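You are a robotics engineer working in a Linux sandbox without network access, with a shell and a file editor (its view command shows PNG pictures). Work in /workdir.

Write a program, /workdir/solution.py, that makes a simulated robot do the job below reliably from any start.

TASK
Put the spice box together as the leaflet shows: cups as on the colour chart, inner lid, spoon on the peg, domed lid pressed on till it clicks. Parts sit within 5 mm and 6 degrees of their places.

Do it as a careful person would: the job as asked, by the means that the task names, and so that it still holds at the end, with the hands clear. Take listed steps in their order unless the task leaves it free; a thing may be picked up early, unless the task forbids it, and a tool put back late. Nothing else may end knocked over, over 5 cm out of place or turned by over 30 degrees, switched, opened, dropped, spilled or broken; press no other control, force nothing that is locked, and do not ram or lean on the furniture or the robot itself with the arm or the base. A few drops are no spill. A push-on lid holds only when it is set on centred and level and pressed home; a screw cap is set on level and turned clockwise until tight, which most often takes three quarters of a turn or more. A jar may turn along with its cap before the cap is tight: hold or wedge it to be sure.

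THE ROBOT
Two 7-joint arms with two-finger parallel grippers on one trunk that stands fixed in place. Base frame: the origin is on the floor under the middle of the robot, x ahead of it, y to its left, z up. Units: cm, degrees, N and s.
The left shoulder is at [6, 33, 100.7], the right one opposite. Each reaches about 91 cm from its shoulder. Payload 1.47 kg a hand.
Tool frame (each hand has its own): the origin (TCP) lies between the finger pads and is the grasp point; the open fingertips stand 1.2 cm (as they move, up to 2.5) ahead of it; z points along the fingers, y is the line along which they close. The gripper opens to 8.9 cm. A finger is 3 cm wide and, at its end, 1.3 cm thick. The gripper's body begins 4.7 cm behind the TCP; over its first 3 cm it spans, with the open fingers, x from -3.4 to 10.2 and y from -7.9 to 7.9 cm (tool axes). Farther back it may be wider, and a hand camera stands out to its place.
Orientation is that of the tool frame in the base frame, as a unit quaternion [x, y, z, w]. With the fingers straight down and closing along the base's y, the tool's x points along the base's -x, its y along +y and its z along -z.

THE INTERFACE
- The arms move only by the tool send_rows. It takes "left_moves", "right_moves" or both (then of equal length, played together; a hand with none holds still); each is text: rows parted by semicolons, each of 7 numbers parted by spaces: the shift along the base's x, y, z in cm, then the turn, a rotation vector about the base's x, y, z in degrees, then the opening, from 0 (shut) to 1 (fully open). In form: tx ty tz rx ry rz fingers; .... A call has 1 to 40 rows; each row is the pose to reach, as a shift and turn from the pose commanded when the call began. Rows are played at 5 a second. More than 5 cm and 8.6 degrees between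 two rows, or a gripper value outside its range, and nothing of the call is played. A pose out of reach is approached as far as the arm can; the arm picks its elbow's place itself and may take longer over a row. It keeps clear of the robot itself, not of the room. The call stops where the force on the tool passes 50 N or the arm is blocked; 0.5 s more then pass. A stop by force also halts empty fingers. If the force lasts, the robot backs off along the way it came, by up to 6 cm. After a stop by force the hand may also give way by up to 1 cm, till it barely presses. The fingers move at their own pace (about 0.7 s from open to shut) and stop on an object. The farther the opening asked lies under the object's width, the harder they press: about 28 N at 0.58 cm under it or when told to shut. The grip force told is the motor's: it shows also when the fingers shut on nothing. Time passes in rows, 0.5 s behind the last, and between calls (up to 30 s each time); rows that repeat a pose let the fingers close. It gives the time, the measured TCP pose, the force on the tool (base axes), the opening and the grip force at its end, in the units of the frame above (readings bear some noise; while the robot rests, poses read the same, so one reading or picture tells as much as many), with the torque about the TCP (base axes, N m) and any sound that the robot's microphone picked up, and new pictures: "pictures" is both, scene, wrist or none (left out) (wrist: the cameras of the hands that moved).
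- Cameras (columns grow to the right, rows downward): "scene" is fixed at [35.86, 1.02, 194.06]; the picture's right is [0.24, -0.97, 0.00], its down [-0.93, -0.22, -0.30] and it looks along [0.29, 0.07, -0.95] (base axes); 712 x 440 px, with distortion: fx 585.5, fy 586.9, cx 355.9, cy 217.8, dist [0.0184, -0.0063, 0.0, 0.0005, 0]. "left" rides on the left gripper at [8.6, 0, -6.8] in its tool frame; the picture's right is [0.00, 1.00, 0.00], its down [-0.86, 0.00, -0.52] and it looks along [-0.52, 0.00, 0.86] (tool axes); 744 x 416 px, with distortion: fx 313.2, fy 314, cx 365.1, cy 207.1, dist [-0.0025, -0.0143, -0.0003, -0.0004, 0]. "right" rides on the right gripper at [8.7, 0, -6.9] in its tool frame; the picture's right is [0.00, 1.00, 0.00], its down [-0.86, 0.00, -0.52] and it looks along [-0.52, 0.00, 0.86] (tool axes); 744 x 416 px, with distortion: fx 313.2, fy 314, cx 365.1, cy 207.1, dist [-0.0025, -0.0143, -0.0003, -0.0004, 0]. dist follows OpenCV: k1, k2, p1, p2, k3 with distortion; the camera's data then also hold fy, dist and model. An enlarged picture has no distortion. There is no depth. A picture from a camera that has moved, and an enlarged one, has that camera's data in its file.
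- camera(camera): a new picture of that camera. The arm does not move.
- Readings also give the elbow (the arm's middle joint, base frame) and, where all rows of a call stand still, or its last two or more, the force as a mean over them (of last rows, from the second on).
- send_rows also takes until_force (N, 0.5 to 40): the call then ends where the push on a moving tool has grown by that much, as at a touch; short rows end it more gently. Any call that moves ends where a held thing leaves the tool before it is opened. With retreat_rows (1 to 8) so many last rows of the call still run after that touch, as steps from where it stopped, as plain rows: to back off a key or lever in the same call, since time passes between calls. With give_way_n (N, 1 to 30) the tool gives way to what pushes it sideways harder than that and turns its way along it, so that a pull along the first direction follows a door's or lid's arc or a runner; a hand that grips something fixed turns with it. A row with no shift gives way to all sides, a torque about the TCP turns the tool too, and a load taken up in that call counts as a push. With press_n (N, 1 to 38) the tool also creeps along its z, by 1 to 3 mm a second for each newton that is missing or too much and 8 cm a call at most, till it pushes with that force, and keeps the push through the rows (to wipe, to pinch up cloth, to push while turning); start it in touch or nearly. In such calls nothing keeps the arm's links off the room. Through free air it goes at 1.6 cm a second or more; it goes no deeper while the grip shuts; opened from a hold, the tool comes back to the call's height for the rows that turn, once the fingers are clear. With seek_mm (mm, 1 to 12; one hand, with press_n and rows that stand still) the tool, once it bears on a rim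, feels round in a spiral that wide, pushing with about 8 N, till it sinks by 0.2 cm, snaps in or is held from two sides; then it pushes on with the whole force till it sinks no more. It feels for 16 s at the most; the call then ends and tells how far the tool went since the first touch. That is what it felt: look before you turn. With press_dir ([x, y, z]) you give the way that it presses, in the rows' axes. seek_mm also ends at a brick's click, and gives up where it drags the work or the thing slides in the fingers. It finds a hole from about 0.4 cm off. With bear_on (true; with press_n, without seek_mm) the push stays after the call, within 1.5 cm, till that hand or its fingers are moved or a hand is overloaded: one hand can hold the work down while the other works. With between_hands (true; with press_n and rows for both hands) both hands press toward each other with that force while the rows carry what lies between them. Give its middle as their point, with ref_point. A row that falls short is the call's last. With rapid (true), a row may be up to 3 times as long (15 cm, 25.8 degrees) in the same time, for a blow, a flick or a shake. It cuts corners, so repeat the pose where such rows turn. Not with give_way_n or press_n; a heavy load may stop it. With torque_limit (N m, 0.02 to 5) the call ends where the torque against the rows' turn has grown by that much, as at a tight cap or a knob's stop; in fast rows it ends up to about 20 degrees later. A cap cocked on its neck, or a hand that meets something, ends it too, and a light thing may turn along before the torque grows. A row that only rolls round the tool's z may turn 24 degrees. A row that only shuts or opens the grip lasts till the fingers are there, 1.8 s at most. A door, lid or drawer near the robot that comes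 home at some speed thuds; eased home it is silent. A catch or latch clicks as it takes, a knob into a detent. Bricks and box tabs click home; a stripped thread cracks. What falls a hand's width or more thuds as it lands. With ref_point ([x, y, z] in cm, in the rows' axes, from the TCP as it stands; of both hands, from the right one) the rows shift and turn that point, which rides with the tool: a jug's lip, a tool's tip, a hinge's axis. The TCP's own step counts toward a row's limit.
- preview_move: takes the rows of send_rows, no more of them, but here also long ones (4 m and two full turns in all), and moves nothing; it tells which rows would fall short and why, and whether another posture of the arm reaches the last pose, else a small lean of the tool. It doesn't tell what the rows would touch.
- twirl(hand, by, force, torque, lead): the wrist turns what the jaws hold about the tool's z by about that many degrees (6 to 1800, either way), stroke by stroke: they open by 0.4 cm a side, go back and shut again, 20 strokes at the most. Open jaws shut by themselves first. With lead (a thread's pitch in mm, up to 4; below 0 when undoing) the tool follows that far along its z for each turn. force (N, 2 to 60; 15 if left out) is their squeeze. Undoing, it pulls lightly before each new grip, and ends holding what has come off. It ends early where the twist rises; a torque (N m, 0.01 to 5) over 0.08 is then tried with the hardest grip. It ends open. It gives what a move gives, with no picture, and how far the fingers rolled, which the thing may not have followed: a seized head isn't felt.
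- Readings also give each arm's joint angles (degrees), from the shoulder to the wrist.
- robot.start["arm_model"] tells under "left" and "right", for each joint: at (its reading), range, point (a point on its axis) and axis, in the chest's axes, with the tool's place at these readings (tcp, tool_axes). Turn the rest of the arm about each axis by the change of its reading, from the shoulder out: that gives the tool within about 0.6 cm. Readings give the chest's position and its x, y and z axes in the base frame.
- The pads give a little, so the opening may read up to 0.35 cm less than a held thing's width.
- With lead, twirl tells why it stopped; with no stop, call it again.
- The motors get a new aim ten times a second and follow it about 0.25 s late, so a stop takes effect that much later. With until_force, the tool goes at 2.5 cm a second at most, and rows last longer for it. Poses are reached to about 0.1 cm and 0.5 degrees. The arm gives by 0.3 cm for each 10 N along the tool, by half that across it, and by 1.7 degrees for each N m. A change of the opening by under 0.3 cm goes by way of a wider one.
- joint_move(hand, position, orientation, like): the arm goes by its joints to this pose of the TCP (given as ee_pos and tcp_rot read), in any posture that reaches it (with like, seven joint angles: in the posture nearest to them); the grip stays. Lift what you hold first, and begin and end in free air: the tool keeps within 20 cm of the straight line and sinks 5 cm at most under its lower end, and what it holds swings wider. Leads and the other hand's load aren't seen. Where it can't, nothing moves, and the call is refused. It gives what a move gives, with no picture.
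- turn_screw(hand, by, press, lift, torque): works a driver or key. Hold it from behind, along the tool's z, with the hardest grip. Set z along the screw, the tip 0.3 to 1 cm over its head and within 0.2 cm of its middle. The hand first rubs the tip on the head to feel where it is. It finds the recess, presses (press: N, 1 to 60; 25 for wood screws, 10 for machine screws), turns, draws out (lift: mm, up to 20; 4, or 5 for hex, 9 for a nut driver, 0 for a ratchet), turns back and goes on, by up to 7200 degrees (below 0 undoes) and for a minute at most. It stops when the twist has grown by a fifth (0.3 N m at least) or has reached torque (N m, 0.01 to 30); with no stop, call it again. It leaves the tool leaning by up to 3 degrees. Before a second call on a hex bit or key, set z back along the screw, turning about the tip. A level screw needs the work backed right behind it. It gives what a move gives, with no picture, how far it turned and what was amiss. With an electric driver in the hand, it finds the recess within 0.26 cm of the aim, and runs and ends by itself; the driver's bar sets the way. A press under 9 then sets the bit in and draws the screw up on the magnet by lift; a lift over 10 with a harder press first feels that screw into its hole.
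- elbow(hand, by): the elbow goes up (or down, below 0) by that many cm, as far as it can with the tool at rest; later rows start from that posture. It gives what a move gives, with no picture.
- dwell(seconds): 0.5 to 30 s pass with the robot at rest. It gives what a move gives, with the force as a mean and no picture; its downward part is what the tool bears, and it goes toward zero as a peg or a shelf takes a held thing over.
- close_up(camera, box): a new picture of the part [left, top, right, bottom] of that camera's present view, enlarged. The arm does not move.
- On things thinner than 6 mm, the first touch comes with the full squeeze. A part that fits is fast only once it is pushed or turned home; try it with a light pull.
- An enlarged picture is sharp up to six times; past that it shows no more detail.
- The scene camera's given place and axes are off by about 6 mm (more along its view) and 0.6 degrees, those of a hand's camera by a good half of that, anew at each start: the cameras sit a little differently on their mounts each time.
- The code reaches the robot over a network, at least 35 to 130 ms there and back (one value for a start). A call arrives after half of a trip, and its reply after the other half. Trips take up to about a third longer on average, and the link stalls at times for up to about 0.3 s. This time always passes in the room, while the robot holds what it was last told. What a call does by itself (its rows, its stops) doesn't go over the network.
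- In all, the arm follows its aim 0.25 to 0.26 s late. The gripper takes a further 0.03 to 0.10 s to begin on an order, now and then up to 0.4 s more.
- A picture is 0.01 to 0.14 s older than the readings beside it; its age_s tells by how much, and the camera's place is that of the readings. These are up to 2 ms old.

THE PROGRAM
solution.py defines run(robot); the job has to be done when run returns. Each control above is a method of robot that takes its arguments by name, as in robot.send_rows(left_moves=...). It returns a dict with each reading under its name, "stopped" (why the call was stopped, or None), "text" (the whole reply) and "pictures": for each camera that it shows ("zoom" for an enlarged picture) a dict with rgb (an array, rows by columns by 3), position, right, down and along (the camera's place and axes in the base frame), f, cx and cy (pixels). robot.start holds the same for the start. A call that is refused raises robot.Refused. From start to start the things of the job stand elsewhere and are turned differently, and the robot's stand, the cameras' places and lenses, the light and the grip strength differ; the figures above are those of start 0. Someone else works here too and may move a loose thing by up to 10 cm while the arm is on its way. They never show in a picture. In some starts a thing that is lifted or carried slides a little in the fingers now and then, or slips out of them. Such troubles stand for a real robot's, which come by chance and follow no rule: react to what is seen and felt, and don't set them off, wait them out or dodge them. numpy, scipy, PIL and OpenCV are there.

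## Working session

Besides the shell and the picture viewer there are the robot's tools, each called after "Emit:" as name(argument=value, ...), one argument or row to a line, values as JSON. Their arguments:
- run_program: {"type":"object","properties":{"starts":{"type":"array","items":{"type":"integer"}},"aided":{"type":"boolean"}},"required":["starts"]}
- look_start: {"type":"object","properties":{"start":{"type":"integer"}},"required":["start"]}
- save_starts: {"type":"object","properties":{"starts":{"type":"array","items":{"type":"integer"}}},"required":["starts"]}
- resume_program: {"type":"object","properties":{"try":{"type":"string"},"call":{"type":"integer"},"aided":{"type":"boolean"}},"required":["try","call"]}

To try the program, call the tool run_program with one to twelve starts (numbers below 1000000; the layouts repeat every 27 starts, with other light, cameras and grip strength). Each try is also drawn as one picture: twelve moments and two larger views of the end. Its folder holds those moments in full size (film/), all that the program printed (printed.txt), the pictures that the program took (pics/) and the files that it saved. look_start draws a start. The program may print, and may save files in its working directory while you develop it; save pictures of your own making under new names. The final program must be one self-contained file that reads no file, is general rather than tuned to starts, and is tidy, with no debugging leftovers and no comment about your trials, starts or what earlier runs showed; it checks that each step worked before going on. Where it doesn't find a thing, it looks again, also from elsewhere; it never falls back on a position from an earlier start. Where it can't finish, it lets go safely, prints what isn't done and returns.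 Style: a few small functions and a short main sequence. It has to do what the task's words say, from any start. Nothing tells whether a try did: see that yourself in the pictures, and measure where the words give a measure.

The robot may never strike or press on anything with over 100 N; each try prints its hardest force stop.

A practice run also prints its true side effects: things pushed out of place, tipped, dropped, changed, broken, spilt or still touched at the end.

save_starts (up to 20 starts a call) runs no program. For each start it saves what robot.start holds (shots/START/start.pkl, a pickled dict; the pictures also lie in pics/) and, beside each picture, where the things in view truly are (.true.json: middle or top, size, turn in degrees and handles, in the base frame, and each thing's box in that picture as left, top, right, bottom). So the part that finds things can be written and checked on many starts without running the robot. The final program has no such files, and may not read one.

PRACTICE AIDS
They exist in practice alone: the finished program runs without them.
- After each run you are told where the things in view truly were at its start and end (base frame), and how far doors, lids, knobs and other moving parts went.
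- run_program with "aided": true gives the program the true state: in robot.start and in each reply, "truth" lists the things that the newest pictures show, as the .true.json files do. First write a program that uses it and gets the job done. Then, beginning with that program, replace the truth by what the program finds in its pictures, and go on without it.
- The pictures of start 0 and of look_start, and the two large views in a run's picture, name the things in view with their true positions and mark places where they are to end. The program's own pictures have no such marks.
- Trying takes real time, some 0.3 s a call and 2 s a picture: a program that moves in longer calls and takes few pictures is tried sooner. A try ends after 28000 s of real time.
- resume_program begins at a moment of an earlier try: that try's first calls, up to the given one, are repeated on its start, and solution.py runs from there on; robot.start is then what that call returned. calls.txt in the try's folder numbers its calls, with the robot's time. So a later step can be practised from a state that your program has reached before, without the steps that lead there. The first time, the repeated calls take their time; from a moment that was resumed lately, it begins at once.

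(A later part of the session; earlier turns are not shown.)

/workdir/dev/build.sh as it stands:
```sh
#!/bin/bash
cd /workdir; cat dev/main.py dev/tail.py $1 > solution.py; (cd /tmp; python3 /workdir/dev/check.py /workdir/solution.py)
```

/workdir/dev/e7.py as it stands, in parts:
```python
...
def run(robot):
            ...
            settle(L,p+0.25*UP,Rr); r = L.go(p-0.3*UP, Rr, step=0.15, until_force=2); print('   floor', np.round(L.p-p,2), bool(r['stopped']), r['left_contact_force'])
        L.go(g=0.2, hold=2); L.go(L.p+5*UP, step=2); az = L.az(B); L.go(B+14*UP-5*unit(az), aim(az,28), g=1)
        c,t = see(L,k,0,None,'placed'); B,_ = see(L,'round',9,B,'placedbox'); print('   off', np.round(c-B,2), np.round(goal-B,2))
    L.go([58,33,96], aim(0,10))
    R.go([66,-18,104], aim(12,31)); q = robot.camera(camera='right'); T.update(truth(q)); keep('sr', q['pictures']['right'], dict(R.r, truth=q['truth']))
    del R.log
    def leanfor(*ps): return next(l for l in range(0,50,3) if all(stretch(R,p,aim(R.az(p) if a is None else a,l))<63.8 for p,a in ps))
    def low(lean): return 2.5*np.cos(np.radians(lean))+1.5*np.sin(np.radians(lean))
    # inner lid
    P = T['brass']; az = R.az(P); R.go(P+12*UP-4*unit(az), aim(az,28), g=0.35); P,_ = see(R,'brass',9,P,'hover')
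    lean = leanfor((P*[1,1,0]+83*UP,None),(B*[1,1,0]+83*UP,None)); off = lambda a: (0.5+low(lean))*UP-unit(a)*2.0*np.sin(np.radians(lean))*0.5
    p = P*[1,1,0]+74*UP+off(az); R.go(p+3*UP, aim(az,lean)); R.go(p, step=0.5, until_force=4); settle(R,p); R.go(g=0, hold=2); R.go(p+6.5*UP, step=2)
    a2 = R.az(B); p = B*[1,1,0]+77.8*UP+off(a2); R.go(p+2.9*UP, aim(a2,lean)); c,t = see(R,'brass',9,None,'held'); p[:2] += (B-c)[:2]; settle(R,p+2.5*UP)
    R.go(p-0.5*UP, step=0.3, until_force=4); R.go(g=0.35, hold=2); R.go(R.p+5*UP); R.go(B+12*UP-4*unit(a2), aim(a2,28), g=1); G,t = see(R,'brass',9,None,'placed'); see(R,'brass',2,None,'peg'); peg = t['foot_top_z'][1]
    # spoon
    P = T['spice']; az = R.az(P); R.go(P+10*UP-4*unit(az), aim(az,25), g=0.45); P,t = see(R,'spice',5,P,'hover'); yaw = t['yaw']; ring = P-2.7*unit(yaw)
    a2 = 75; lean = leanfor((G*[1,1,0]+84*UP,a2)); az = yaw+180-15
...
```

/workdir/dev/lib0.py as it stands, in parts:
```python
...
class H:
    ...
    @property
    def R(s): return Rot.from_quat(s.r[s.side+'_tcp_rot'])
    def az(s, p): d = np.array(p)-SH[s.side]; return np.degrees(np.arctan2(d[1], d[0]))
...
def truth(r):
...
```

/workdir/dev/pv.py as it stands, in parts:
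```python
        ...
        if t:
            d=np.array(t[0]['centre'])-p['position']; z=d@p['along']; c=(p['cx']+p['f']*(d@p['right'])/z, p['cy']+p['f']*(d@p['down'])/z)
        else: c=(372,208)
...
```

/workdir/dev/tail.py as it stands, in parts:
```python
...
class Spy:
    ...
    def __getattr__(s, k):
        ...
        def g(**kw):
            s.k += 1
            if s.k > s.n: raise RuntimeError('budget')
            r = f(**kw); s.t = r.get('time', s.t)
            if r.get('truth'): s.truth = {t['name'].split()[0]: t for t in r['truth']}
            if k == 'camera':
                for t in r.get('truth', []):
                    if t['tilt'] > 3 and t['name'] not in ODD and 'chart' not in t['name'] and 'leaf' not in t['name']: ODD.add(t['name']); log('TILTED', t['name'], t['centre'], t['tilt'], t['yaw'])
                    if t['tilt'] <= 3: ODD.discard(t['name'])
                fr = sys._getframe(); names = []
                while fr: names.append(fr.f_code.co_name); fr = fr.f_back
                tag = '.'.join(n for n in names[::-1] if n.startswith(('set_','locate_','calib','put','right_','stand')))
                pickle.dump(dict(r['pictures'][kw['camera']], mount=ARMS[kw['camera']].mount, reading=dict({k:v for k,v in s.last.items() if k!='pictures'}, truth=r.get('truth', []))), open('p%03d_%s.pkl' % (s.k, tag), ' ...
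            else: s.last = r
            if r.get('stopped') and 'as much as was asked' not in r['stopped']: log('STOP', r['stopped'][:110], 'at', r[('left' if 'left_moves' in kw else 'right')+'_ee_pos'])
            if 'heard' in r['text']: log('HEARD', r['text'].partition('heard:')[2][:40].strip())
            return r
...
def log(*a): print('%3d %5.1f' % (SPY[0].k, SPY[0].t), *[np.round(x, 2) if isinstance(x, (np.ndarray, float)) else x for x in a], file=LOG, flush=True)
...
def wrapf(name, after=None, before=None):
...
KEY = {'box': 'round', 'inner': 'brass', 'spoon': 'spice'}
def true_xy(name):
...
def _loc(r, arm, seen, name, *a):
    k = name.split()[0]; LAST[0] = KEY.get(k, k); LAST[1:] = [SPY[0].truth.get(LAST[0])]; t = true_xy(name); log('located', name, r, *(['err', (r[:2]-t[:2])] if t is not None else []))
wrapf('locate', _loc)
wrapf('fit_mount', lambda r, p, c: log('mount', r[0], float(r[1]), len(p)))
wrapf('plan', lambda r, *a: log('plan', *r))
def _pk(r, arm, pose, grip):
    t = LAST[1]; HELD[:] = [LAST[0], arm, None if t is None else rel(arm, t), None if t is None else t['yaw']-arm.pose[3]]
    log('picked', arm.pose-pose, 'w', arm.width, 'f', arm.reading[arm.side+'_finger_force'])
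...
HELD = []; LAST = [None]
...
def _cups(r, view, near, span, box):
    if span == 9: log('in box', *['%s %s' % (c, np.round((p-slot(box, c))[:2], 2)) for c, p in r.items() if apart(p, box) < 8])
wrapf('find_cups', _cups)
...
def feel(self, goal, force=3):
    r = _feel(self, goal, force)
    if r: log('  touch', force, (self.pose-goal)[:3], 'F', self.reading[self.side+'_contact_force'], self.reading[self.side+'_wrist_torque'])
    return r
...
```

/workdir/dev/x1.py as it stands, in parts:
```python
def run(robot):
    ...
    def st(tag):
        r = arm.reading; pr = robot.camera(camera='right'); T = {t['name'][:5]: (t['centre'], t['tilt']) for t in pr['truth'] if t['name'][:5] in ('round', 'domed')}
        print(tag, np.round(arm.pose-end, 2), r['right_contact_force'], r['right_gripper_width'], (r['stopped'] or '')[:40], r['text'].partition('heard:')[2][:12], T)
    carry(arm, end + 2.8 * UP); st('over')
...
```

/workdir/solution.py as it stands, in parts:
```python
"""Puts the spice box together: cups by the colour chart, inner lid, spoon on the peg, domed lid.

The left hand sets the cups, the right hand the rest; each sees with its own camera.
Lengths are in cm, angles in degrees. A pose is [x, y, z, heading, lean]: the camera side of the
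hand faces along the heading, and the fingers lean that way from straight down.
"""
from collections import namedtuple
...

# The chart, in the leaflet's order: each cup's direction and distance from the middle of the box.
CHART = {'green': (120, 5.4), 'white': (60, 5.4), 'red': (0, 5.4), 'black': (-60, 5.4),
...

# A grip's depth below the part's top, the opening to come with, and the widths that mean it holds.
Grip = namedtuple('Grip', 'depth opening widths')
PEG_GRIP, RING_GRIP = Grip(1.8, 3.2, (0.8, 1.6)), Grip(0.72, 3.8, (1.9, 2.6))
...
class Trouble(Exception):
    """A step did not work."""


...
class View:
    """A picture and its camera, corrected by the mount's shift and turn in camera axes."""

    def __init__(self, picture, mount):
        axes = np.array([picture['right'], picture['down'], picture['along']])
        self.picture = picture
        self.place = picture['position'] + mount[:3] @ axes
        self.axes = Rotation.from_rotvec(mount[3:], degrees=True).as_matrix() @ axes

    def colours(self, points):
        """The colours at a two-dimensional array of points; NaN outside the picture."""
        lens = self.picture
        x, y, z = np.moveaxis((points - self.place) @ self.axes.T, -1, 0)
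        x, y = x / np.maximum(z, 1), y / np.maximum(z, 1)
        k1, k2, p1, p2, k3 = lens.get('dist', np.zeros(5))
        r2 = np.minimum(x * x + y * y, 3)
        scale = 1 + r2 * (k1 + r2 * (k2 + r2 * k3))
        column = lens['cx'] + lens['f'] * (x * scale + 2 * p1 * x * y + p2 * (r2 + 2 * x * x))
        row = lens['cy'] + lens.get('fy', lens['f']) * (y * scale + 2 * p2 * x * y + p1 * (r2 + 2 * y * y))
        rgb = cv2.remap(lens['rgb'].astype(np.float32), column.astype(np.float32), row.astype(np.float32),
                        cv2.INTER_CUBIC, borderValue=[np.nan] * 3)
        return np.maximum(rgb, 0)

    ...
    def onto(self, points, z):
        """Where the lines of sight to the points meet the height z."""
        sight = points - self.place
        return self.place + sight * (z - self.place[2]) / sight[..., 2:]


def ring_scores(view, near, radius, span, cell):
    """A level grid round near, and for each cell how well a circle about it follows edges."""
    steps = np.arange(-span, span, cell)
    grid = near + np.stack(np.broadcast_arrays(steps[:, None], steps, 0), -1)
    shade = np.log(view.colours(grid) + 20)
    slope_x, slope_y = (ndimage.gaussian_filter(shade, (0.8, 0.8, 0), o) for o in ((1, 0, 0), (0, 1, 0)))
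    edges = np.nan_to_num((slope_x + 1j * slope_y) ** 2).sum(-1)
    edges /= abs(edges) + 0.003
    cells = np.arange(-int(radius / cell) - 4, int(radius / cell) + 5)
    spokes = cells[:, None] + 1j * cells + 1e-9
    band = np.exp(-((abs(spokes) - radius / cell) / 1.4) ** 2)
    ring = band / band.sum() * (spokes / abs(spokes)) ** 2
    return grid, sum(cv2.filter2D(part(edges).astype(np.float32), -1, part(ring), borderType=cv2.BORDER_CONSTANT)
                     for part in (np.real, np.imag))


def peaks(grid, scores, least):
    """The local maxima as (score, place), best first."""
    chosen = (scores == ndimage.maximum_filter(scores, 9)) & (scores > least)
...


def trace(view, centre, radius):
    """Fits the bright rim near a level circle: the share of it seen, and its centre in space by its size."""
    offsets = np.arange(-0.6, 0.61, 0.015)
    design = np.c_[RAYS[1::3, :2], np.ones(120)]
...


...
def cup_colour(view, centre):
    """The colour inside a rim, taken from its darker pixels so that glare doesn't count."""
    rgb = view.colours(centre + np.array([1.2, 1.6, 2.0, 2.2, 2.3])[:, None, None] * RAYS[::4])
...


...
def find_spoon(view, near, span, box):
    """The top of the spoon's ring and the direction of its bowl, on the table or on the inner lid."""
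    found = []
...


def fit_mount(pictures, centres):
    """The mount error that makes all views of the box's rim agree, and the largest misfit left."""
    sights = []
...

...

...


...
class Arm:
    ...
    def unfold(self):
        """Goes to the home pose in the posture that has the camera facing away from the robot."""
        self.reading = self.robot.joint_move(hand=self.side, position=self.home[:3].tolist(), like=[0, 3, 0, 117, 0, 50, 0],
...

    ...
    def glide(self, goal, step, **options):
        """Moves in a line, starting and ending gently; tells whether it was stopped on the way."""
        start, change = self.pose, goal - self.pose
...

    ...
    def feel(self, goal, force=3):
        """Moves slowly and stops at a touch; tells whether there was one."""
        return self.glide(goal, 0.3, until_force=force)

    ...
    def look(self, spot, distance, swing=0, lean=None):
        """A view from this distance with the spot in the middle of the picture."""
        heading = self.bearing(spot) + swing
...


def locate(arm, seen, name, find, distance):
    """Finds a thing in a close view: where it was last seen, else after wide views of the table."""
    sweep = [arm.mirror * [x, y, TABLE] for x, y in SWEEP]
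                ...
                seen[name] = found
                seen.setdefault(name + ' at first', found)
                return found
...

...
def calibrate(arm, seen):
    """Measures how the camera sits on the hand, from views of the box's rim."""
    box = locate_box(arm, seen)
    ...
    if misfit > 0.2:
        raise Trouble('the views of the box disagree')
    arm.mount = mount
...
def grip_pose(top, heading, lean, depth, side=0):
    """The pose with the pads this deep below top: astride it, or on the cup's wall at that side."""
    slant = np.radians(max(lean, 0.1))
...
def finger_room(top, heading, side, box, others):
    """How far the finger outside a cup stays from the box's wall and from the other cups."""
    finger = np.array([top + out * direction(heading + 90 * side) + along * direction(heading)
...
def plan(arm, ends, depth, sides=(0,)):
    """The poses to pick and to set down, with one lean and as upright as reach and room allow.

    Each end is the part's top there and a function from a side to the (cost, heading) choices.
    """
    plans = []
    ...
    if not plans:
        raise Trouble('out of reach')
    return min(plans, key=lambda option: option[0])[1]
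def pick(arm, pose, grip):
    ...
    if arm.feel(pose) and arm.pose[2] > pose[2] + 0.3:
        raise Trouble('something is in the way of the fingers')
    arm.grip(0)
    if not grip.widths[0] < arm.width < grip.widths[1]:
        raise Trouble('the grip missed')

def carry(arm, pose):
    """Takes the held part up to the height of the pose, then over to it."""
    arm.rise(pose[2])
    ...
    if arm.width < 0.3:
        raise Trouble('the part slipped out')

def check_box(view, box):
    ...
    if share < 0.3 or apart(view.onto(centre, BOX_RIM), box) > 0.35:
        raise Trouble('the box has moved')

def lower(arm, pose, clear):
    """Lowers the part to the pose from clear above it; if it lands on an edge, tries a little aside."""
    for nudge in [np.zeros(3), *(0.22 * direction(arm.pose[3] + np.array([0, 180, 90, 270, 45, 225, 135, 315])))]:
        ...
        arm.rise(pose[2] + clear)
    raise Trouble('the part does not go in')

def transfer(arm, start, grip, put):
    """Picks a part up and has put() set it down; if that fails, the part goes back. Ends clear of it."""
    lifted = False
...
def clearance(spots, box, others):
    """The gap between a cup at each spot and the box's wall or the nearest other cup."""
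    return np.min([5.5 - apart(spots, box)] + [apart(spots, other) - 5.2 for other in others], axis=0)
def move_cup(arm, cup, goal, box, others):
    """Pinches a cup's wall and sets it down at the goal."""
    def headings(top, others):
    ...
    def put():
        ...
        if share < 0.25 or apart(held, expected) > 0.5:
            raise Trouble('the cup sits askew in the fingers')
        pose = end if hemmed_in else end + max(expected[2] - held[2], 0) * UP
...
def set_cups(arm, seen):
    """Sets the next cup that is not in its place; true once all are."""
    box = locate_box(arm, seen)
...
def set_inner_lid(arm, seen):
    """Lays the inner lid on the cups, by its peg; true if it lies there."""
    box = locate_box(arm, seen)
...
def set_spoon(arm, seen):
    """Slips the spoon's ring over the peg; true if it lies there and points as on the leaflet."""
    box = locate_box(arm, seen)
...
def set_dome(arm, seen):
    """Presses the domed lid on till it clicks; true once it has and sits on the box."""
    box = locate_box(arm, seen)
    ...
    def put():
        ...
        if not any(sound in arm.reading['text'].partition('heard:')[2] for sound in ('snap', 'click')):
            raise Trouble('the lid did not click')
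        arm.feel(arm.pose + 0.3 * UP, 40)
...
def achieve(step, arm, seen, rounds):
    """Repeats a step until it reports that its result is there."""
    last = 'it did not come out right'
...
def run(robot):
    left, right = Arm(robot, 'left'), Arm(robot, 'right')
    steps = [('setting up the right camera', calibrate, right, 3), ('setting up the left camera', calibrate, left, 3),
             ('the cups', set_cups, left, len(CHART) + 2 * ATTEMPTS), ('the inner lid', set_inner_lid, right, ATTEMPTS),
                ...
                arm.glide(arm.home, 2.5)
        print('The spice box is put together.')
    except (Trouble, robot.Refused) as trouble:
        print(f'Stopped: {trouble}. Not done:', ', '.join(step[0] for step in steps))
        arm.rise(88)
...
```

View /workdir/pics/m2.png

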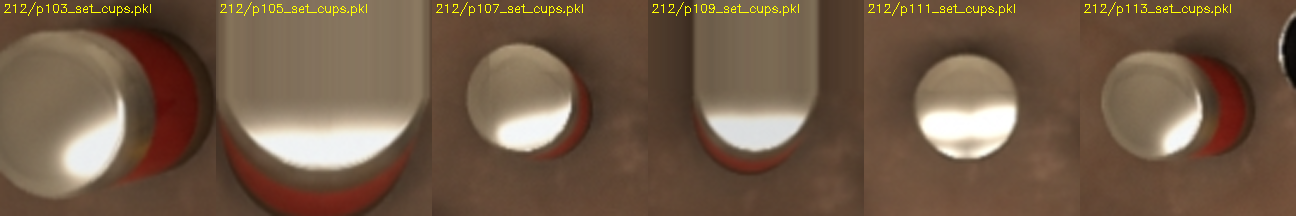

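```bash
cd /workdir; cp dev/main.py dev/main_v1.py; cat > dev/main.py <<'E'
"""Puts the spice box together: cups by the colour chart, inner lid, spoon on the peg, domed lid.

The left hand sets the cups, the right hand the rest; each sees with its own camera.
Lengths are in cm, angles in degrees. A pose is [x, y, z, heading, lean, tilt]: the camera side of
the hand faces along the heading, and the fingers lean that way and tilt sideways from straight down.
"""
from collections import namedtuple
from functools import partial
from itertools import product

import cv2
import numpy as np
from scipy import ndimage, optimize
from scipy.spatial.transform import Rotation

TABLE = 74.0
BOX_FLOOR, BOX_RIM, BOX_RADIUS = TABLE + 0.4, TABLE + 5.2, 8.1
CUP_HEIGHT, CUP_RADIUS = 3.4, 2.53
CUP_TOPS = BOX_FLOOR + CUP_HEIGHT
LID_TOP, PEG_TOP, PEG_RADIUS = CUP_TOPS + 0.3, CUP_TOPS + 2.3, 0.45
SPOON_HEIGHT, SPOON_RADIUS, SPOON_HOLE, SPOON_LENGTH = 0.9, 1.15, 0.7, 5.4

# The chart, in the leaflet's order: each cup's direction and distance from the middle of the box.
CHART = {'green': (120, 5.4), 'white': (60, 5.4), 'red': (0, 5.4), 'black': (-60, 5.4),
         'blue': (-120, 5.4), 'pink': (180, 5.4), 'yellow': (0, 0)}
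SPOON_DIRECTION = -90
# The logarithms of red / green, blue / green and brightness / the picture's brightness.
TINTS = {'green': (-1.0, -0.6, -1.3), 'white': (0.07, -0.13, -0.2), 'red': (1.55, -0.15, -1.3),
         'black': (0.05, 0.0, -1.7), 'blue': (-0.68, 0.73, -1.1), 'pink': (0.77, 0.2, -0.3),
         'yellow': (0.3, -1.9, -0.8)}
BRASS = (0.35, -1.0, 0.2)

# A grip's depth below the part's top, the opening to come with, and the widths that mean it holds.
Grip = namedtuple('Grip', 'depth opening widths')
PEG_GRIP, RING_GRIP = Grip(1.8, 3.2, (0.8, 1.6)), Grip(0.72, 3.8, (1.9, 2.6))
KNOB_GRIP, WALL_GRIP = Grip(2.1, 4.8, (2.1, 3.1)), Grip(1.8, 1.9, (0.55, 1.6))
ROUND_GRIP, END_GRIP = Grip(3.4, 6.8, (4.4, 5.6)), Grip(1.6, 5.0, (2.8, 4.0))

# A round part: its radius, how far its centre lies over its underside and under its top, and its
# rings, each with a radius, a height over the centre, the faces that show it and how it looks.
Part = namedtuple('Part', 'name radius below above rings')
CUP = Part('cup', 2.6, 1.7, 1.7, [
    (2.55, 1.7, 'top side', 'edge'), (2.6, 1.0, 'side', 'edge'), (2.6, -0.6, 'side', 'edge'),
    (2.55, -1.6, 'side base', 'edge'), (2.1, 1.7, 'top', 'paint'), (2.6, 0.2, 'side', 'paint'),
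    (1.8, -1.7, 'base', 'bare'), (2.6, -1.1, 'side', 'bare')])
INNER_LID = Part('inner lid', 7.75, 0.3, 2.0, [
    (7.8, 0, 'top', 'edge'), (7.2, 0, 'top', 'paint'), (8.6, 0, 'top', 'bare')])
DOME = Part('domed lid', 8.22, 1.4, 3.9, [
    (8.3, 0, 'top', 'edge'), (0.8, 2.7, 'top', 'paint'), (2.2, 2.4, 'top', 'bare')])
SEATS = {INNER_LID.name: LID_TOP, DOME.name: BOX_RIM + 0.4}
HANDLES = {INNER_LID.name: PEG_GRIP, DOME.name: KNOB_GRIP}

FULL_OPENING = 8.9
SWEEP = [(68, 18), (58, 32), (80, 28), (58, 2), (78, -2), (68, 48), (64, -20)]
UP = np.array([0, 0, 1.0, 0, 0, 0])
FLIP = Rotation.from_euler('x', 180, degrees=True)
CHANCE = np.random.default_rng(0)


class Trouble(Exception):
    """A step did not work."""


def direction(angle):
    angle = np.radians(angle)
    return np.stack([np.cos(angle), np.sin(angle), 0 * angle], -1)


def azimuth(vector):
    return np.degrees(np.arctan2(vector[1], vector[0]))


def wrap(angle):
    return (angle + 180) % 360 - 180


def unit(vectors):
    return vectors / np.linalg.norm(vectors, axis=-1, keepdims=True)


def apart(a, b):
    return np.linalg.norm(a[..., :2] - b[..., :2], axis=-1)


def at_height(place, z):
    """The same point or pose at another height."""
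    return np.r_[place[:2], z, place[3:]]


def shifted(pose, vector):
    return np.r_[pose[:3] + vector, pose[3:]]


def attitude(heading, lean, tilt=0):
    angles = np.stack(np.broadcast_arrays(heading, tilt, -lean), -1)
    return Rotation.from_euler('ZXY', angles, degrees=True) * FLIP


RAYS = direction(np.arange(360.0))


# ---------------------------------------------------------------- seeing

class View:
    """A picture and its camera, corrected by the mount's shift and turn in camera axes."""

    def __init__(self, picture, mount):
        axes = np.array([picture['right'], picture['down'], picture['along']])
        self.picture, self.rgb = picture, picture['rgb'].astype(np.float32)
        self.place = picture['position'] + mount[:3] @ axes
        self.axes = Rotation.from_rotvec(mount[3:], degrees=True).as_matrix() @ axes

    def pixels(self, points):
        lens = self.picture
        x, y, z = np.moveaxis((points - self.place) @ self.axes.T, -1, 0)
        x, y = x / np.maximum(z, 1), y / np.maximum(z, 1)
        k1, k2, p1, p2, k3 = lens.get('dist', np.zeros(5))
        r2 = np.minimum(x * x + y * y, 3)
        scale = 1 + r2 * (k1 + r2 * (k2 + r2 * k3))
        column = lens['cx'] + lens['f'] * (x * scale + 2 * p1 * x * y + p2 * (r2 + 2 * x * x))
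        row = lens['cy'] + lens.get('fy', lens['f']) * (y * scale + 2 * p2 * x * y + p1 * (r2 + 2 * y * y))
        return column.astype(np.float32), row.astype(np.float32)

    def colours(self, points):
        """The colours at a two-dimensional array of points; NaN outside the picture."""
        return np.maximum(cv2.remap(self.rgb, *self.pixels(points), cv2.INTER_CUBIC, borderValue=[np.nan] * 3), 0)

    def tints(self, rgb):
        red, green, blue = shade = np.moveaxis(np.log(rgb + 10), -1, 0)
        return np.stack([red - green, blue - green, shade.mean(0) - np.log(np.median(self.rgb) + 10)], -1)

    def pixel_size(self, point):
        return np.linalg.norm(point - self.place) / self.picture['f']

    def onto(self, points, z):
        """Where the lines of sight to the points meet the height z."""
        sight = points - self.place
        return self.place + sight * (z - self.place[2]) / sight[..., 2:]


def edge_field(rgb, blur):
    """Edges as complex numbers: up to 1 long by their strength, and turned by twice their normal's angle."""
    shade = np.log(rgb + 20)
    down, right = (ndimage.gaussian_filter(shade, (blur, blur, 0), order) for order in ((1, 0, 0), (0, 1, 0)))
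    edges = np.nan_to_num((down + 1j * right) ** 2).sum(-1)
    return edges / (abs(edges) + 0.002 / blur ** 2)


def ring_scores(view, near, radius, span, cell):
    """A level grid round near, and for each cell how well a circle about it follows edges."""
    steps = np.arange(-span, span, cell)
    grid = near + np.stack(np.broadcast_arrays(steps[:, None], steps, 0), -1)
    edges = edge_field(view.colours(grid), 0.8)
    cells = np.arange(-int(radius / cell) - 4, int(radius / cell) + 5)
    spokes = cells[:, None] + 1j * cells + 1e-9
    band = np.exp(-((abs(spokes) - radius / cell) / 1.4) ** 2)
    ring = band / band.sum() * (spokes / abs(spokes)) ** 2
    return grid, sum(cv2.filter2D(part(edges).astype(np.float32), -1, part(ring), borderType=cv2.BORDER_CONSTANT)
                     for part in (np.real, np.imag))


def peaks(grid, scores, least):
    """The local maxima as (score, place), best first."""
    chosen = (scores == ndimage.maximum_filter(scores, 9)) & (scores > least)
    return sorted(zip(scores[chosen], grid[chosen]), key=lambda peak: -peak[0])


def trace(view, centre, radius):
    """Fits the bright rim near a level circle: the share of it seen, and its centre in space by its size."""
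    offsets = np.arange(-0.6, 0.61, 0.015)
    design = np.c_[RAYS[1::3, :2], np.ones(120)]
    blur = max(0.9 * view.pixel_size(centre), 0.05) / 0.015
    size = radius
    for window in (0.3, 0.2, 0.12, 0.1):
        rgb = view.colours(centre + (size + offsets)[:, None, None] * RAYS)
        shade = np.log(rgb.reshape(len(offsets), 120, -1).mean(-1) + 40)
        ridge = np.nan_to_num(-ndimage.gaussian_filter1d(shade, blur, 0, 2) * blur ** 2)
        ridge[abs(offsets) > window] = 0
        line, weights = offsets[ridge.argmax(0)], np.tanh(ridge.max(0) / 0.03)
        fit = optimize.least_squares(lambda x: (design @ x - line) * weights, np.zeros(3),
                                     loss='cauchy', f_scale=0.03).x
        centre, size = centre + [fit[0], fit[1], 0], size + fit[2]
    share = np.mean(weights * (abs(design @ fit - line) < 0.06))
    return share, view.place + (centre - view.place) * radius / size


def find_circles(view, near, span, radius, heights):
    """The level circles of this radius at about the heights, as (share seen, centre), clearest first."""
    found = [trace(view, guess, radius) for z in heights
             for _, guess in peaks(*ring_scores(view, at_height(near, z), radius, span + radius, 0.15), 0.45)[:2]]
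    return sorted(found, key=lambda circle: -circle[0])


def find_box(view, near, span):
    for share, centre in find_circles(view, near, span, BOX_RADIUS, BOX_RIM + np.array([-0.7, 0, 0.7])):
        if share > 0.6:
            return centre
    return None


def is_brass(view, centre):
    rgb = view.colours(centre + np.arange(2.5, 6)[:, None, None] * RAYS[::4])
    return view.tints(np.nanpercentile(rgb, 30, axis=(0, 1)))[1] < BRASS[1] / 2


def find_lid(lid, view, near, span):
    """The centre of the lid's outline, if it lies level on the table or sits in its place."""
    levels = TABLE + lid.below, SEATS[lid.name]
    for (share, centre), z in product(find_circles(view, near, span, lid.radius, levels), levels):
        if share > 0.35 and abs(centre[2] - z) < 0.028 * (view.place[2] - z):
            if is_brass(view, centre) == (lid is INNER_LID):
                return view.onto(centre, z)
    return None


def find_peg(view, box):
    for _, guess in peaks(*ring_scores(view, at_height(box, PEG_TOP), PEG_RADIUS + 0.1, 1.5, 0.04), 0.3)[:1]:
        share, centre = trace(view, guess, PEG_RADIUS)
        if share > 0.5:
            return view.onto(centre, PEG_TOP)
    raise Trouble('the peg is not to be seen')


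def cup_colour(view, centre):
    """The colour inside a rim, taken from its darker pixels so that glare doesn't count."""
    rgb = view.colours(centre + np.array([1.2, 1.6, 2.0, 2.2, 2.3])[:, None, None] * RAYS[::4])
    tint = view.tints(np.nanpercentile(rgb, 18, axis=(0, 1)))
    return min(TINTS, key=lambda colour: np.linalg.norm(tint - TINTS[colour]))


def find_cups(view, near, span, box):
    """The middles of the rims of the upright cups, by colour; only a close view tells their height."""
    cups = {}
    scores = ring_scores(view, at_height(near, CUP_TOPS - 0.2), CUP_RADIUS, span + CUP_RADIUS, 0.15)
    for _, guess in peaks(*scores, 0.42)[:10]:
        share, centre = trace(view, guess, CUP_RADIUS)
        level = CUP_TOPS if apart(guess, box) < BOX_RADIUS else TABLE + CUP_HEIGHT
        distance = view.place[2] - level
        if share > 0.45 and (distance > 30 or abs(centre[2] - level) < 0.045 * distance):
            centre = view.onto(centre, level)
            if all(apart(centre, other) > 4 for other in cups.values()):
                cups.setdefault(cup_colour(view, centre), centre)
    return cups


def find_spoon(box, view, near, span):
    """The top of the spoon's ring and the direction of its bowl, on the table or on the inner lid."""
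    found = []
    for base in (TABLE, LID_TOP):
        level = at_height(near[:3], base + SPOON_HEIGHT)
        cell = max(0.06, view.pixel_size(level))
        grid, ends = ring_scores(view, level, SPOON_RADIUS, span + 7, cell)
        holes = ring_scores(view, level, SPOON_HOLE, span + 7, cell)[1]
        rings, bowls = peaks(grid, (ends + holes) / 2, 0.3)[:8], peaks(grid, ends, 0.3)[:12]
        for (ring_score, ring), (bowl_score, bowl) in product(rings, bowls):
            if abs(apart(ring, bowl) - SPOON_LENGTH) < 0.3 and (apart(ring, box) < BOX_RADIUS) == (base > TABLE):
                found.append((2 * ring_score + bowl_score, np.r_[ring, azimuth(bowl - ring)]))
    return max(found, key=lambda spoon: spoon[0])[1] if found else None


def resting_height(part, rise):
    """The height of a part's centre on the table, when its axis has this upward component."""
    return TABLE + part.radius * np.sqrt(1 - np.clip(rise, -1, 1) ** 2) + part.below * abs(rise)


def likeness(view, edges, paint, part, guesses):
    """How well a part's rings match the picture, for each guess [centre, axis]."""
    centres, axes = guesses[:, None, :3], guesses[:, None, 3:]
    across = unit(np.cross(axes, [0.6, 0.8, 0.3]))
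    rays = RAYS[::18 if part is CUP else 9]
    spokes = rays[:, :1] * across + rays[:, 1:2] * np.cross(axes, across)
    sums, counts = dict.fromkeys(('edge', 'paint', 'bare'), 0), dict.fromkeys(('edge', 'paint', 'bare'), 2)
    for radius, height, faces, look in part.rings:
        points = centres + height * axes + radius * spokes
        sight, normals = unit(view.place - points), {'top': axes, 'side': spokes, 'base': -axes}
        shown = np.max([np.clip(4 * (sight * normals[face]).sum(-1), 0, 1) for face in faces.split()], 0)
        column, row = view.pixels(points)
        where = tuple(np.clip(index + 0.5, 0, size - 1).astype(int) for index, size in zip((row, column), paint.shape))
        tangent = np.roll(row + 1j * column, 1, 1) - np.roll(row + 1j * column, -1, 1) + 1e-6
        match = -(edges[where] * tangent.conj() / tangent).real if look == 'edge' else paint[where]
        sums[look] += (shown * match).sum(1)
        counts[look] += shown.sum(1)
    return sums['edge'] / counts['edge'] + 0.5 * (sums['paint'] / counts['paint'] - sums['bare'] / counts['bare'])


def fit_fallen(views, part, tint, near, span, box):
    """The score and the [centre, axis] of the best match for a part that may lie any way."""
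    return 0, None


def fit_mount(pictures, centres):
    """The mount error that makes all views of the box's rim agree, and the largest misfit left."""
    sights = []
    for picture, centre in zip(pictures, centres):
        view = View(picture, np.zeros(6))
        sights.append((centre + BOX_RADIUS * RAYS[::45] - view.place) @ view.axes.T)

    def misfits(guess):
        views = [View(picture, guess[:6]) for picture in pictures]
        rims = [view.onto(view.place + sight @ view.axes, BOX_RIM) for view, sight in zip(views, sights)]
        return np.r_[0.1 * guess[:6], apart(np.concatenate(rims), guess[6:]) - BOX_RADIUS]

    fit = optimize.least_squares(misfits, np.r_[np.zeros(6), centres[0][:2]])
    return fit.x[:6], abs(fit.fun[6:]).max()


# ---------------------------------------------------------------- moving

class Arm:
    def __init__(self, robot, side):
        self.robot, self.side, self.reading = robot, side, robot.start
        self.mirror = np.array([1, 1 if side == 'left' else -1, 1])
        self.shoulder = self.mirror * [6, 33, 100.7]
        self.home = np.r_[self.mirror * [58, 33, 96], 0, 10, 0]
        self.opening = FULL_OPENING
        self.mount = np.zeros(6)

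    @property
    def turn(self):
        return Rotation.from_quat(self.reading[self.side + '_tcp_rot'])

    @property
    def pose(self):
        heading, tilt, pitch = (self.turn * FLIP).as_euler('ZXY', degrees=True)
        return np.r_[self.reading[self.side + '_ee_pos'], heading, -pitch, tilt]

    @property
    def width(self):
        return self.reading[self.side + '_gripper_width']

    def bearing(self, point):
        return azimuth(point[:3] - self.shoulder)

    def reaches(self, poses):
        along = attitude(*poses.T[3:]).apply([0, 0, 1])
        wrist = poses[..., :3] - 24.7 * along - self.shoulder
        return np.hypot(np.linalg.norm(np.cross(wrist, along), axis=-1) - 7.6, (wrist * along).sum(-1)) < 63.8

    def unfold(self):
        """Goes to the home pose in the posture that has the camera facing away from the robot."""
        self.reading = self.robot.joint_move(hand=self.side, position=self.home[:3].tolist(),
                                             orientation=attitude(*self.home[3:]).as_quat().tolist(),
                                             like=[0, 3, 0, 117, 0, 50, 0])

    def play(self, rows, **options):
        text = ';'.join(' '.join('%.3f' % v for v in [*row, self.opening / FULL_OPENING]) for row in rows)
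        self.reading = self.robot.send_rows(**{self.side + '_moves': text}, **options)
        return bool(self.reading['stopped'])

    def glide(self, goal, step, **options):
        """Moves in a line, starting and ending gently; tells whether it was stopped on the way."""
        start, change = self.pose, goal - self.pose
        count = int(max(np.linalg.norm(change[:3]) / step, np.linalg.norm(change[3:]) / 5)) + 2
        if count > 26:
            return self.glide(start + change / 2, step, **options) or self.glide(goal, step, **options)
        shares = (1 - np.cos(np.linspace(0, np.pi, count + 1)[1:, None])) / 2
        turns = attitude(*(start + shares * change).T[3:]) * self.turn.inv()
        return self.play(np.c_[shares * change[:3], turns.as_rotvec(degrees=True)], **options)

    def move(self, goal, step=2.5):
        if self.glide(goal, step):
            raise Trouble(self.reading['stopped'].partition(';')[0])

    def feel(self, goal, force=3):
        """Moves slowly and stops at a touch; tells whether there was one."""
        return self.glide(goal, 0.3, until_force=force)

    def rise(self, z):
        self.glide(at_height(self.pose, max(z, self.pose[2])), 1.2)

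    def grip(self, opening):
        self.opening = opening
        self.play(np.zeros((2, 6)))

    def view(self):
        return View(self.robot.camera(camera=self.side)['pictures'][self.side], self.mount)

    def look(self, spot, distance, swing=0, lean=None):
        """A view from this distance with the spot in the middle of the picture."""
        heading = self.bearing(spot) + swing
        least = np.clip(apart(spot, self.shoulder) - 36, 12, 30) if lean is None else lean
        for lean in np.arange(least, 60, 2):
            camera_to_spot = attitude(heading, lean).apply([8.65 - 0.52 * distance, 0, 0.855 * distance - 6.85])
            pose = np.r_[at_height(spot[:3], BOX_RIM) - camera_to_spot, heading, lean, 0]
            if self.reaches(pose):
                break
        self.opening = FULL_OPENING
        self.move(pose)
        return self.view()


def locate(arm, seen, name, find, distance):
    """Finds a thing in a close view: where it was last seen, else after wide views of the table."""
    sweep = [arm.mirror * [x, y, TABLE] for x, y in SWEEP]
    guess = seen.get(name)
    for _ in range(2 * len(sweep)):
        if guess is not None:
            found = find(arm.look(guess, distance), guess, 13)
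            if found is not None and apart(found, guess) < 3:
                seen[name] = found
                return found
            guess = found
        elif sweep:
            spot = sweep.pop(0)
            guess = find(arm.look(spot, 35), spot, 30)
    return None


def locate_box(arm, seen):
    def find(view, near, span):
        centre = find_box(view, near, span)
        return None if centre is None else view.onto(centre, BOX_RIM)

    if locate(arm, seen, 'box', find, 21) is None:
        raise Trouble('the box is not to be seen')
    return seen['box']


def calibrate(arm, seen):
    """Measures how the camera sits on the hand, from views of the box's rim."""
    box = locate_box(arm, seen)
    pictures, centres = [], []
    for aside, distance, swing, lean in ((0, 21, -45, 28), (-13, 29, 0, 30), (0, 21, 0, 8),
                                         (13, 29, 0, 30), (0, 21, 45, 28), (0, 21, 0, 30)):
        spot = box + aside * direction(arm.bearing(box) + 90)
        picture = arm.look(spot, distance, swing, lean).picture
        centre = find_box(View(picture, np.zeros(6)), box, 4)
        if centre is not None:
            pictures.append(picture)
            centres.append(centre)
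    mount, misfit = fit_mount(pictures, centres) if len(pictures) >= 5 else (None, np.inf)
    if misfit > 0.2:
        raise Trouble('the views of the box disagree')
    arm.mount = mount
    return True


# ---------------------------------------------------------------- handling

def grip_pose(top, heading, lean, depth, side=0):
    """The pose with the pads this deep below top: astride it, or on the cup's wall at that side."""
    slant = np.radians(max(lean, 0.1))
    behind, ahead = depth * np.tan(slant), min(depth / np.tan(slant), 3 * np.cos(slant))
    half_chord = (behind + ahead) / 2
    across = side * (1.2 + np.sqrt(2.5 ** 2 - half_chord ** 2) / 2)
    corner = top - [0, 0, depth] + (behind - half_chord) * direction(heading) + across * direction(heading + 90)
    return np.r_[corner - attitude(heading, lean).apply([-1.5, 0, 2.5]), heading, lean, 0]


def finger_room(top, heading, side, box, others):
    """How far the finger outside a cup stays from the box's wall and from the other cups."""
    finger = np.array([top + out * direction(heading + 90 * side) + along * direction(heading)
                       for out in (2.7, 3.5, 4.5) for along in (-1.8, 0, 1.8)])
    from_wall = (apart(finger, box) - BOX_RADIUS) * np.sign(apart(top, box) - BOX_RADIUS) - 0.5
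    return min([from_wall.min()] + [apart(finger, other).min() - 2.6 for other in others])


def plan(arm, ends, depth, sides=(0,)):
    """The poses to pick and to set down, with one lean and as upright as reach and room allow.

    Each end is the part's top there and a function from a side to the (cost, heading) choices.
    """
    plans = []
    for side in sides:
        choices = [sorted(options(side)) for _, options in ends]
        for lean in range(0, 52, 3):
            picks = []
            for (top, _), options in zip(ends, choices):
                poses = ((cost, grip_pose(top, heading, lean, depth(lean), side)) for cost, heading in options)
                picks.append(next((p for p in poses if arm.reaches(p[1]) and arm.reaches(p[1] + 6 * UP)), None))
            if None not in picks:
                plans.append((lean + sum(cost for cost, _ in picks), [pose for _, pose in picks]))
    if not plans:
        raise Trouble('out of reach')
    return min(plans, key=lambda option: option[0])[1]


def pick(arm, pose, grip):
    """Comes down in the plane between the fingers, feeling its way, and shuts them."""
    way_out = attitude(pose[3], 0, pose[5]).apply([0, 0, -1])
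    above = shifted(pose, max(83 - pose[2], 4.5) * way_out)
    arm.opening = grip.opening
    arm.move(above)
    arm.feel(shifted(pose, min(grip.depth + 0.4, 3) * way_out))
    if arm.feel(pose) and arm.pose[2] > pose[2] + 0.3:
        raise Trouble('something is in the way of the fingers')
    arm.grip(0)
    if not grip.widths[0] < arm.width < grip.widths[1]:
        raise Trouble('the grip missed')


def check_hold(arm):
    if arm.width < 0.3:
        raise Trouble('the part slipped out')


def carry(arm, pose):
    """Takes the held part up to the height of the pose, then over to it."""
    arm.rise(pose[2])
    check_hold(arm)
    arm.move(pose, 2)
    check_hold(arm)


def check_box(view, box):
    share, centre = trace(view, box, BOX_RADIUS)
    if share < 0.3 or apart(view.onto(centre, BOX_RIM), box) > 0.35:
        raise Trouble('the box has moved')


def lower(arm, pose, clear):
    """Lowers the part to the pose from clear above it; if it lands on an edge, tries a little aside."""
    for nudge in [np.zeros(3), *(0.22 * direction(pose[3] + np.array([0, 180, 90, 270, 45, 225, 135, 315])))]:
        aim = shifted(pose, nudge)
        arm.move(aim + (clear + 0.3) * UP, 0.6)
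        arm.move(aim + clear * UP, 0.3)
        arm.feel(aim, 2.5)
        check_hold(arm)
        if arm.pose[2] < pose[2] + 0.6:
            return
        arm.rise(pose[2] + clear)
    raise Trouble('the part does not go in')


def transfer(arm, start, grip, put):
    """Picks a part up and has put() set it down; if that fails, the part goes back. Ends clear of it."""
    lifted = False
    try:
        pick(arm, start, grip)
        lifted = True
        put()
    except Trouble:
        if lifted and arm.width > 0.3:
            carry(arm, at_height(start, max(arm.pose[2] + 1, start[2] + 6.5)))
            arm.feel(start - 0.6 * UP)
        raise
    finally:
        arm.grip(grip.opening)
        arm.rise(max(arm.pose[2] + 3.5, 84))


# ---------------------------------------------------------------- the steps

def slot(box, colour):
    angle, distance = CHART[colour]
    return at_height(box + distance * direction(angle), CUP_TOPS)


def clearance(spots, box, others):
    """The gap between a cup at each spot and the box's wall or the nearest other cup."""
    return np.min([abs(apart(spots, box) - BOX_RADIUS) - 2.6] + [apart(spots, other) - 5.2 for other in others], 0)


def spare_spot(arm, near, box, others):
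    """A place on the table with room for a cup and for a leaning hand behind it."""
    def cost(spot):
        hand = spot - np.arange(0, 21, 4)[:, None] * direction(arm.bearing(spot))
        return apart(spot, near) / 30 - min(clearance(hand, box, others).min(), 7)

    spots = [np.array([x, y, TABLE]) for x, y in product(range(62, 75, 3), range(16, 59, 3))]
    return min((spot for spot in spots if apart(spot, box) > 12), key=cost)


def move_cup(arm, cup, goal, box, others):
    """Pinches a cup's wall and sets it down at the goal."""
    def headings(top, others):
        return lambda side: [(abs(swing) / 20 + 60 * max(0, 0.3 - finger_room(top, heading, side, box, others)), heading)
                             for swing in range(-80, 81, 10) for heading in [arm.bearing(top) + swing]]

    # Between six neighbours there is no room for a finger: that cup is held high and let slide home.
    hemmed_in = sum(apart(goal, other) < 6 for other in others) > 4

    def depth(lean):
        return min(1.0 + 0.03 * lean, WALL_GRIP.depth) if hemmed_in else WALL_GRIP.depth

    ends = [(cup, headings(cup, others)), (goal, headings(goal, [] if hemmed_in else others))]
    start, end = plan(arm, ends, depth, (1, -1))
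    spots = goal + np.r_[0.15 * RAYS[::30], 0.3 * RAYS[::30], np.zeros((1, 3))]
    entry = spots[np.argmax(np.minimum(clearance(spots, box, others), 0.5) - 0.2 * apart(spots, goal))]

    def put():
        lift = BOX_RIM + 0.8 + CUP_HEIGHT - goal[2]
        carry(arm, end + lift * UP)
        view = arm.view()
        if apart(goal, box) < BOX_RADIUS:
            check_box(view, box)
        expected = goal + arm.pose[:3] - end[:3]
        share, held = trace(view, expected, CUP_RADIUS)
        if share < 0.25 or apart(held, expected) > 0.5:
            raise Trouble('the cup sits askew in the fingers')
        sag = max(expected[2] - held[2], 0)
        above = depth(end[4]) + 0.15 if hemmed_in else sag + 0.3
        lower(arm, shifted(end, entry - goal) + above * UP, lift + sag - above - 0.4)
        if not hemmed_in:
            arm.feel(end + above * UP)
            arm.feel(end - 0.3 * UP, 2)

    transfer(arm, start, WALL_GRIP, put)


def note_cups(seen, cups):
    seen.update({colour + ' cup': centre for colour, centre in cups.items()})
    return cups


def other_cups(seen, colour):
    return [seen[other + ' cup'] for other in CHART if other != colour and other + ' cup' in seen]


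def set_cups(arm, seen):
    """Sets the next cup that is not in its place; true once all are."""
    box = locate_box(arm, seen)
    inside = note_cups(seen, find_cups(arm.view(), box, 6.5, box))
    astray = [colour for colour in CHART if colour not in inside or apart(inside[colour], slot(box, colour)) > 0.4]
    if not astray:
        return True
    colour = seen['last cup'] = seen['last cup'] if seen.get('last cup') in astray else astray[0]
    cup = locate(arm, seen, colour + ' cup',
                 lambda view, near, span: note_cups(seen, find_cups(view, near, span, box)).get(colour), 17)
    if cup is None:
        stand_up_cup(arm, seen, colour)
        return False
    goal = slot(box, colour)
    for other in astray:
        if other != colour and other in inside and apart(inside[other], goal) < 4.6:
            colour, cup = other, inside[other]
            goal = at_height(spare_spot(arm, cup, box, other_cups(seen, colour)), TABLE + CUP_HEIGHT)
    if apart(cup, goal) > 0.3:
        move_cup(arm, cup, goal, box, other_cups(seen, colour))
        seen[colour + ' cup'] = goal
    return False


def stand_up_cup(arm, seen, colour):
    raise Trouble(f'the {colour} cup is not to be seen')


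def lay_down_lid(arm, seen, lid):
    raise Trouble(f'the {lid.name} is not to be seen')


def locate_lid(arm, seen, lid):
    """The lid's centre and whether it sits in its place; a lid that lies askew is first laid down."""
    centre = locate(arm, seen, lid.name, partial(find_lid, lid), 19)
    if centre is None:
        lay_down_lid(arm, seen, lid)
        raise Trouble(f'the {lid.name} lay askew')
    seen.setdefault(lid.name + ' at first', centre)
    return centre, centre[2] > BOX_FLOOR + lid.below and apart(centre, locate_box(arm, seen)) < 0.6


def lid_poses(arm, lid, centre, box):
    tops = [centre + [0, 0, lid.above], at_height(box, SEATS[lid.name] + lid.above)]
    ends = [(top, lambda side, top=top: [(0, arm.bearing(top))]) for top in tops]
    return plan(arm, ends, lambda lean: HANDLES[lid.name].depth)


def set_inner_lid(arm, seen):
    """Lays the inner lid on the cups, by its peg; true if it lies there."""
    centre, seated = locate_lid(arm, seen, INNER_LID)
    if seated:
        return True
    box = locate_box(arm, seen)
    start, end = lid_poses(arm, INNER_LID, centre, box)

    def put():
        carry(arm, end + 2.6 * UP)
        seen[INNER_LID.name] = box
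        lower(arm, end - 0.2 * UP, 2.1)

    transfer(arm, start, PEG_GRIP, put)
    return False


def set_spoon(arm, seen):
    """Slips the spoon's ring over the peg; true if it lies there and points as on the leaflet."""
    if not set_inner_lid(arm, seen):
        return False
    box = seen['box']
    goal = at_height(find_peg(arm.view(), box), LID_TOP + SPOON_HEIGHT)
    spoon = locate(arm, seen, 'spoon', partial(find_spoon, box), 17)
    if spoon is None:
        raise Trouble('the spoon is not to be seen')
    if apart(spoon, goal) < 0.4 and abs(wrap(spoon[3] - SPOON_DIRECTION)) < 3:
        return True
    # The handle passes between the fingers, a little off their middle where that helps the reach.
    hold = min((160, 180, 200, -20, 0, 20), key=lambda a: max(abs(wrap(spoon[3] + a - arm.bearing(spoon))),
                                                             abs(wrap(SPOON_DIRECTION + a - arm.bearing(goal)))))
    ends = [(spoon[:3], lambda side: [(0, wrap(spoon[3] + hold))]),
            (goal, lambda side: [(0, wrap(SPOON_DIRECTION + hold))])]
    start, end = plan(arm, ends, lambda lean: RING_GRIP.depth)

    def put():
        carry(arm, end + 2.9 * UP)
        check_box(arm.view(), box)
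        lower(arm, end - 0.1 * UP, 2.5)
        seen['spoon'] = goal

    transfer(arm, start, RING_GRIP, put)
    return False


def set_dome(arm, seen):
    """Presses the domed lid on till it clicks; true if it sits home on the box."""
    centre, seated = locate_lid(arm, seen, DOME)
    if seated or not set_spoon(arm, seen):
        return seated
    box = seen['box']
    start, end = lid_poses(arm, DOME, centre, box)

    def put():
        carry(arm, end + 2.8 * UP)
        arm.move(end + 1.6 * UP, 0.4)
        arm.move(end + 1.3 * UP, 0.3)
        arm.feel(end - 2.5 * UP, 33)
        sounds = arm.reading['text'].partition('heard:')[2]
        arm.move(arm.pose + 0.03 * max(arm.reading[arm.side + '_contact_force'][2], 0) * UP, 0.3)
        if 'snap' not in sounds and 'click' not in sounds:
            raise Trouble('the lid did not click')
        seen[DOME.name] = box

    transfer(arm, start, KNOB_GRIP, put)
    return False


def achieve(step, arm, seen):
    """Repeats a step until it reports that its result is there."""
    failures = 0
    for _ in range(30):
        try:
            if step(arm, seen):
                return
            failures = 0
        except Trouble as trouble:
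            failures += 1
            if failures > 6:
                raise
            print(f'Trying again: {trouble}.')
            arm.rise(85)
    raise Trouble('it does not come out right')


def run(robot):
    left, right = Arm(robot, 'left'), Arm(robot, 'right')
    steps = [('setting up the right camera', calibrate, right), ('setting up the left camera', calibrate, left),
             ('the cups', set_cups, left), ('the inner lid', set_inner_lid, right),
             ('the spoon', set_spoon, right), ('the domed lid', set_dome, right)]
    seen = {}
    left.unfold()
    right.unfold()
    try:
        while steps:
            _, step, arm = steps[0]
            achieve(step, arm, seen)
            steps.pop(0)
            if not steps or steps[0][2] is not arm:
                arm.glide(arm.home, 2.5)
        print('The spice box is put together.')
    except (Trouble, robot.Refused) as trouble:
        print(f'Stopped: {trouble}. Not done:', ', '.join(step[0] for step in steps))
        arm.rise(88)
        arm.glide(arm.home, 2.5)
E
python3 - <<'E'
s=open('/workdir/dev/tail.py').read()
s=s.replace("""    k = name.split()[0]; LAST[0] = KEY.get(k, k);""","""    if r is None: return log('NOT located', name)
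    k = name.split()[0]; LAST[0] = KEY.get(k, k);""")
s=s.replace("if span == 9:","if span == 6.5:")
s=s.replace("    if r: log('  touch'","    if r or force > 10: log('  touch'")
s=s.replace("def _pk(r, arm, pose, grip):\n    t = LAST[1]; HELD[:] = [LAST[0],","def _pk(r, arm, pose, grip):\n    t = LAST[1] if len(LAST) > 1 else None; HELD[:] = [LAST[0],")
s=s.replace("wrapf('fit_mount'","wrapf('find_peg', lambda r, view, box: log('peg', r-box, 'err', r[:2]-true_xy('inner')[:2] if true_xy('inner') is not None else ''))\nwrapf('fit_mount'")
s=s.replace("('set_','locate_','calib','put','right_','stand')","('set_','locate_','calib','put','lay_','stand')")
open('/workdir/dev/tail.py','w').write(s)
E
cat > dev/dA.py <<'E'

# ---- data: tip all cups on the table, then take wide and close views
def run(robot):
    robot = SPY[0] = Spy(robot, 400); left, right = Arm(robot, 'left'), Arm(robot, 'right'); seen = {}
    rng = np.random.default_rng(int(1000*sum(robot.start['left_ee_pos'])) % 2**31)
    left.unfold(); right.unfold(); calibrate(left, seen); box = seen['box']; arm = left
    def save(name, v): pickle.dump(dict(v.picture, mount=arm.mount, reading=dict(truth=list(SPY[0].truth.values()))), open(name+'.pkl', 'wb'))
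    arm.look(np.array([68, 28, 74.]), 40); T0 = dict(SPY[0].truth)
    for colour in rng.permutation(list(CHART))[:5]:
        try:
            arm.look(np.array(T0[colour]['centre']), 17); cup = at_height(np.array(SPY[0].truth[colour]['centre']), 77.4)
            if SPY[0].truth[colour]['tilt'] > 5: continue
            others = [np.array(t['centre']) for k, t in SPY[0].truth.items() if k in CHART and k != colour]
            hd = lambda side: [(abs(sw)/20+60*max(0, 0.3-finger_room(cup, arm.bearing(cup)+sw, side, box, others)), arm.bearing(cup)+sw) for sw in range(-40, 41, 10)]
            start, _ = plan(arm, [(cup, hd), (cup, hd)], lambda lean: 1.8, (1, -1)); pick(arm, start, WALL_GRIP)
            arm.rise(85); p = np.r_[np.clip(cup[0], 66, 80), cup[1]+rng.uniform(0, 3), 84, arm.bearing(cup)+rng.uniform(-25, 25), min(start[4]+rng.uniform(55, 72), 75), 0]
            arm.move(p); log('lean', arm.pose-p, arm.reading['left_joint angles']); arm.grip(4); arm.grip(4); arm.move(arm.pose+np.array([-4, 0, 4, 0, 0, 0]))
            arm.move(np.r_[arm.pose[:2], 92, arm.pose[3], 25, 0])
        except Trouble as e: log('T', str(e)); arm.grip(4); arm.rise(88)
    for i, (x, y) in enumerate(SWEEP[:3]+SWEEP[5:6]):
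        save('wide%d' % i, arm.look(np.array([x, y, 74.]), 35)); T0.update(SPY[0].truth)
    for colour in CHART:
        t = T0[colour]
        if t['tilt'] > 5 and t['centre'][2] > 74:
            c = np.array(t['centre'])+np.r_[rng.normal(0, 0.8, 2), 0]; b = arm.bearing(c)
            for i, (a, b2) in enumerate(((0, 0), (9, 0), (-9, 0))):
                save('c_%s%d' % (colour, i), arm.look(c+a*direction(b+90), 19 if a == 0 else 21))
    print(*['%s %d' % (k, T0[k]['tilt']) for k in CHART])
E
dev/build.sh dev/dA.py
```

```text
(no output)
```

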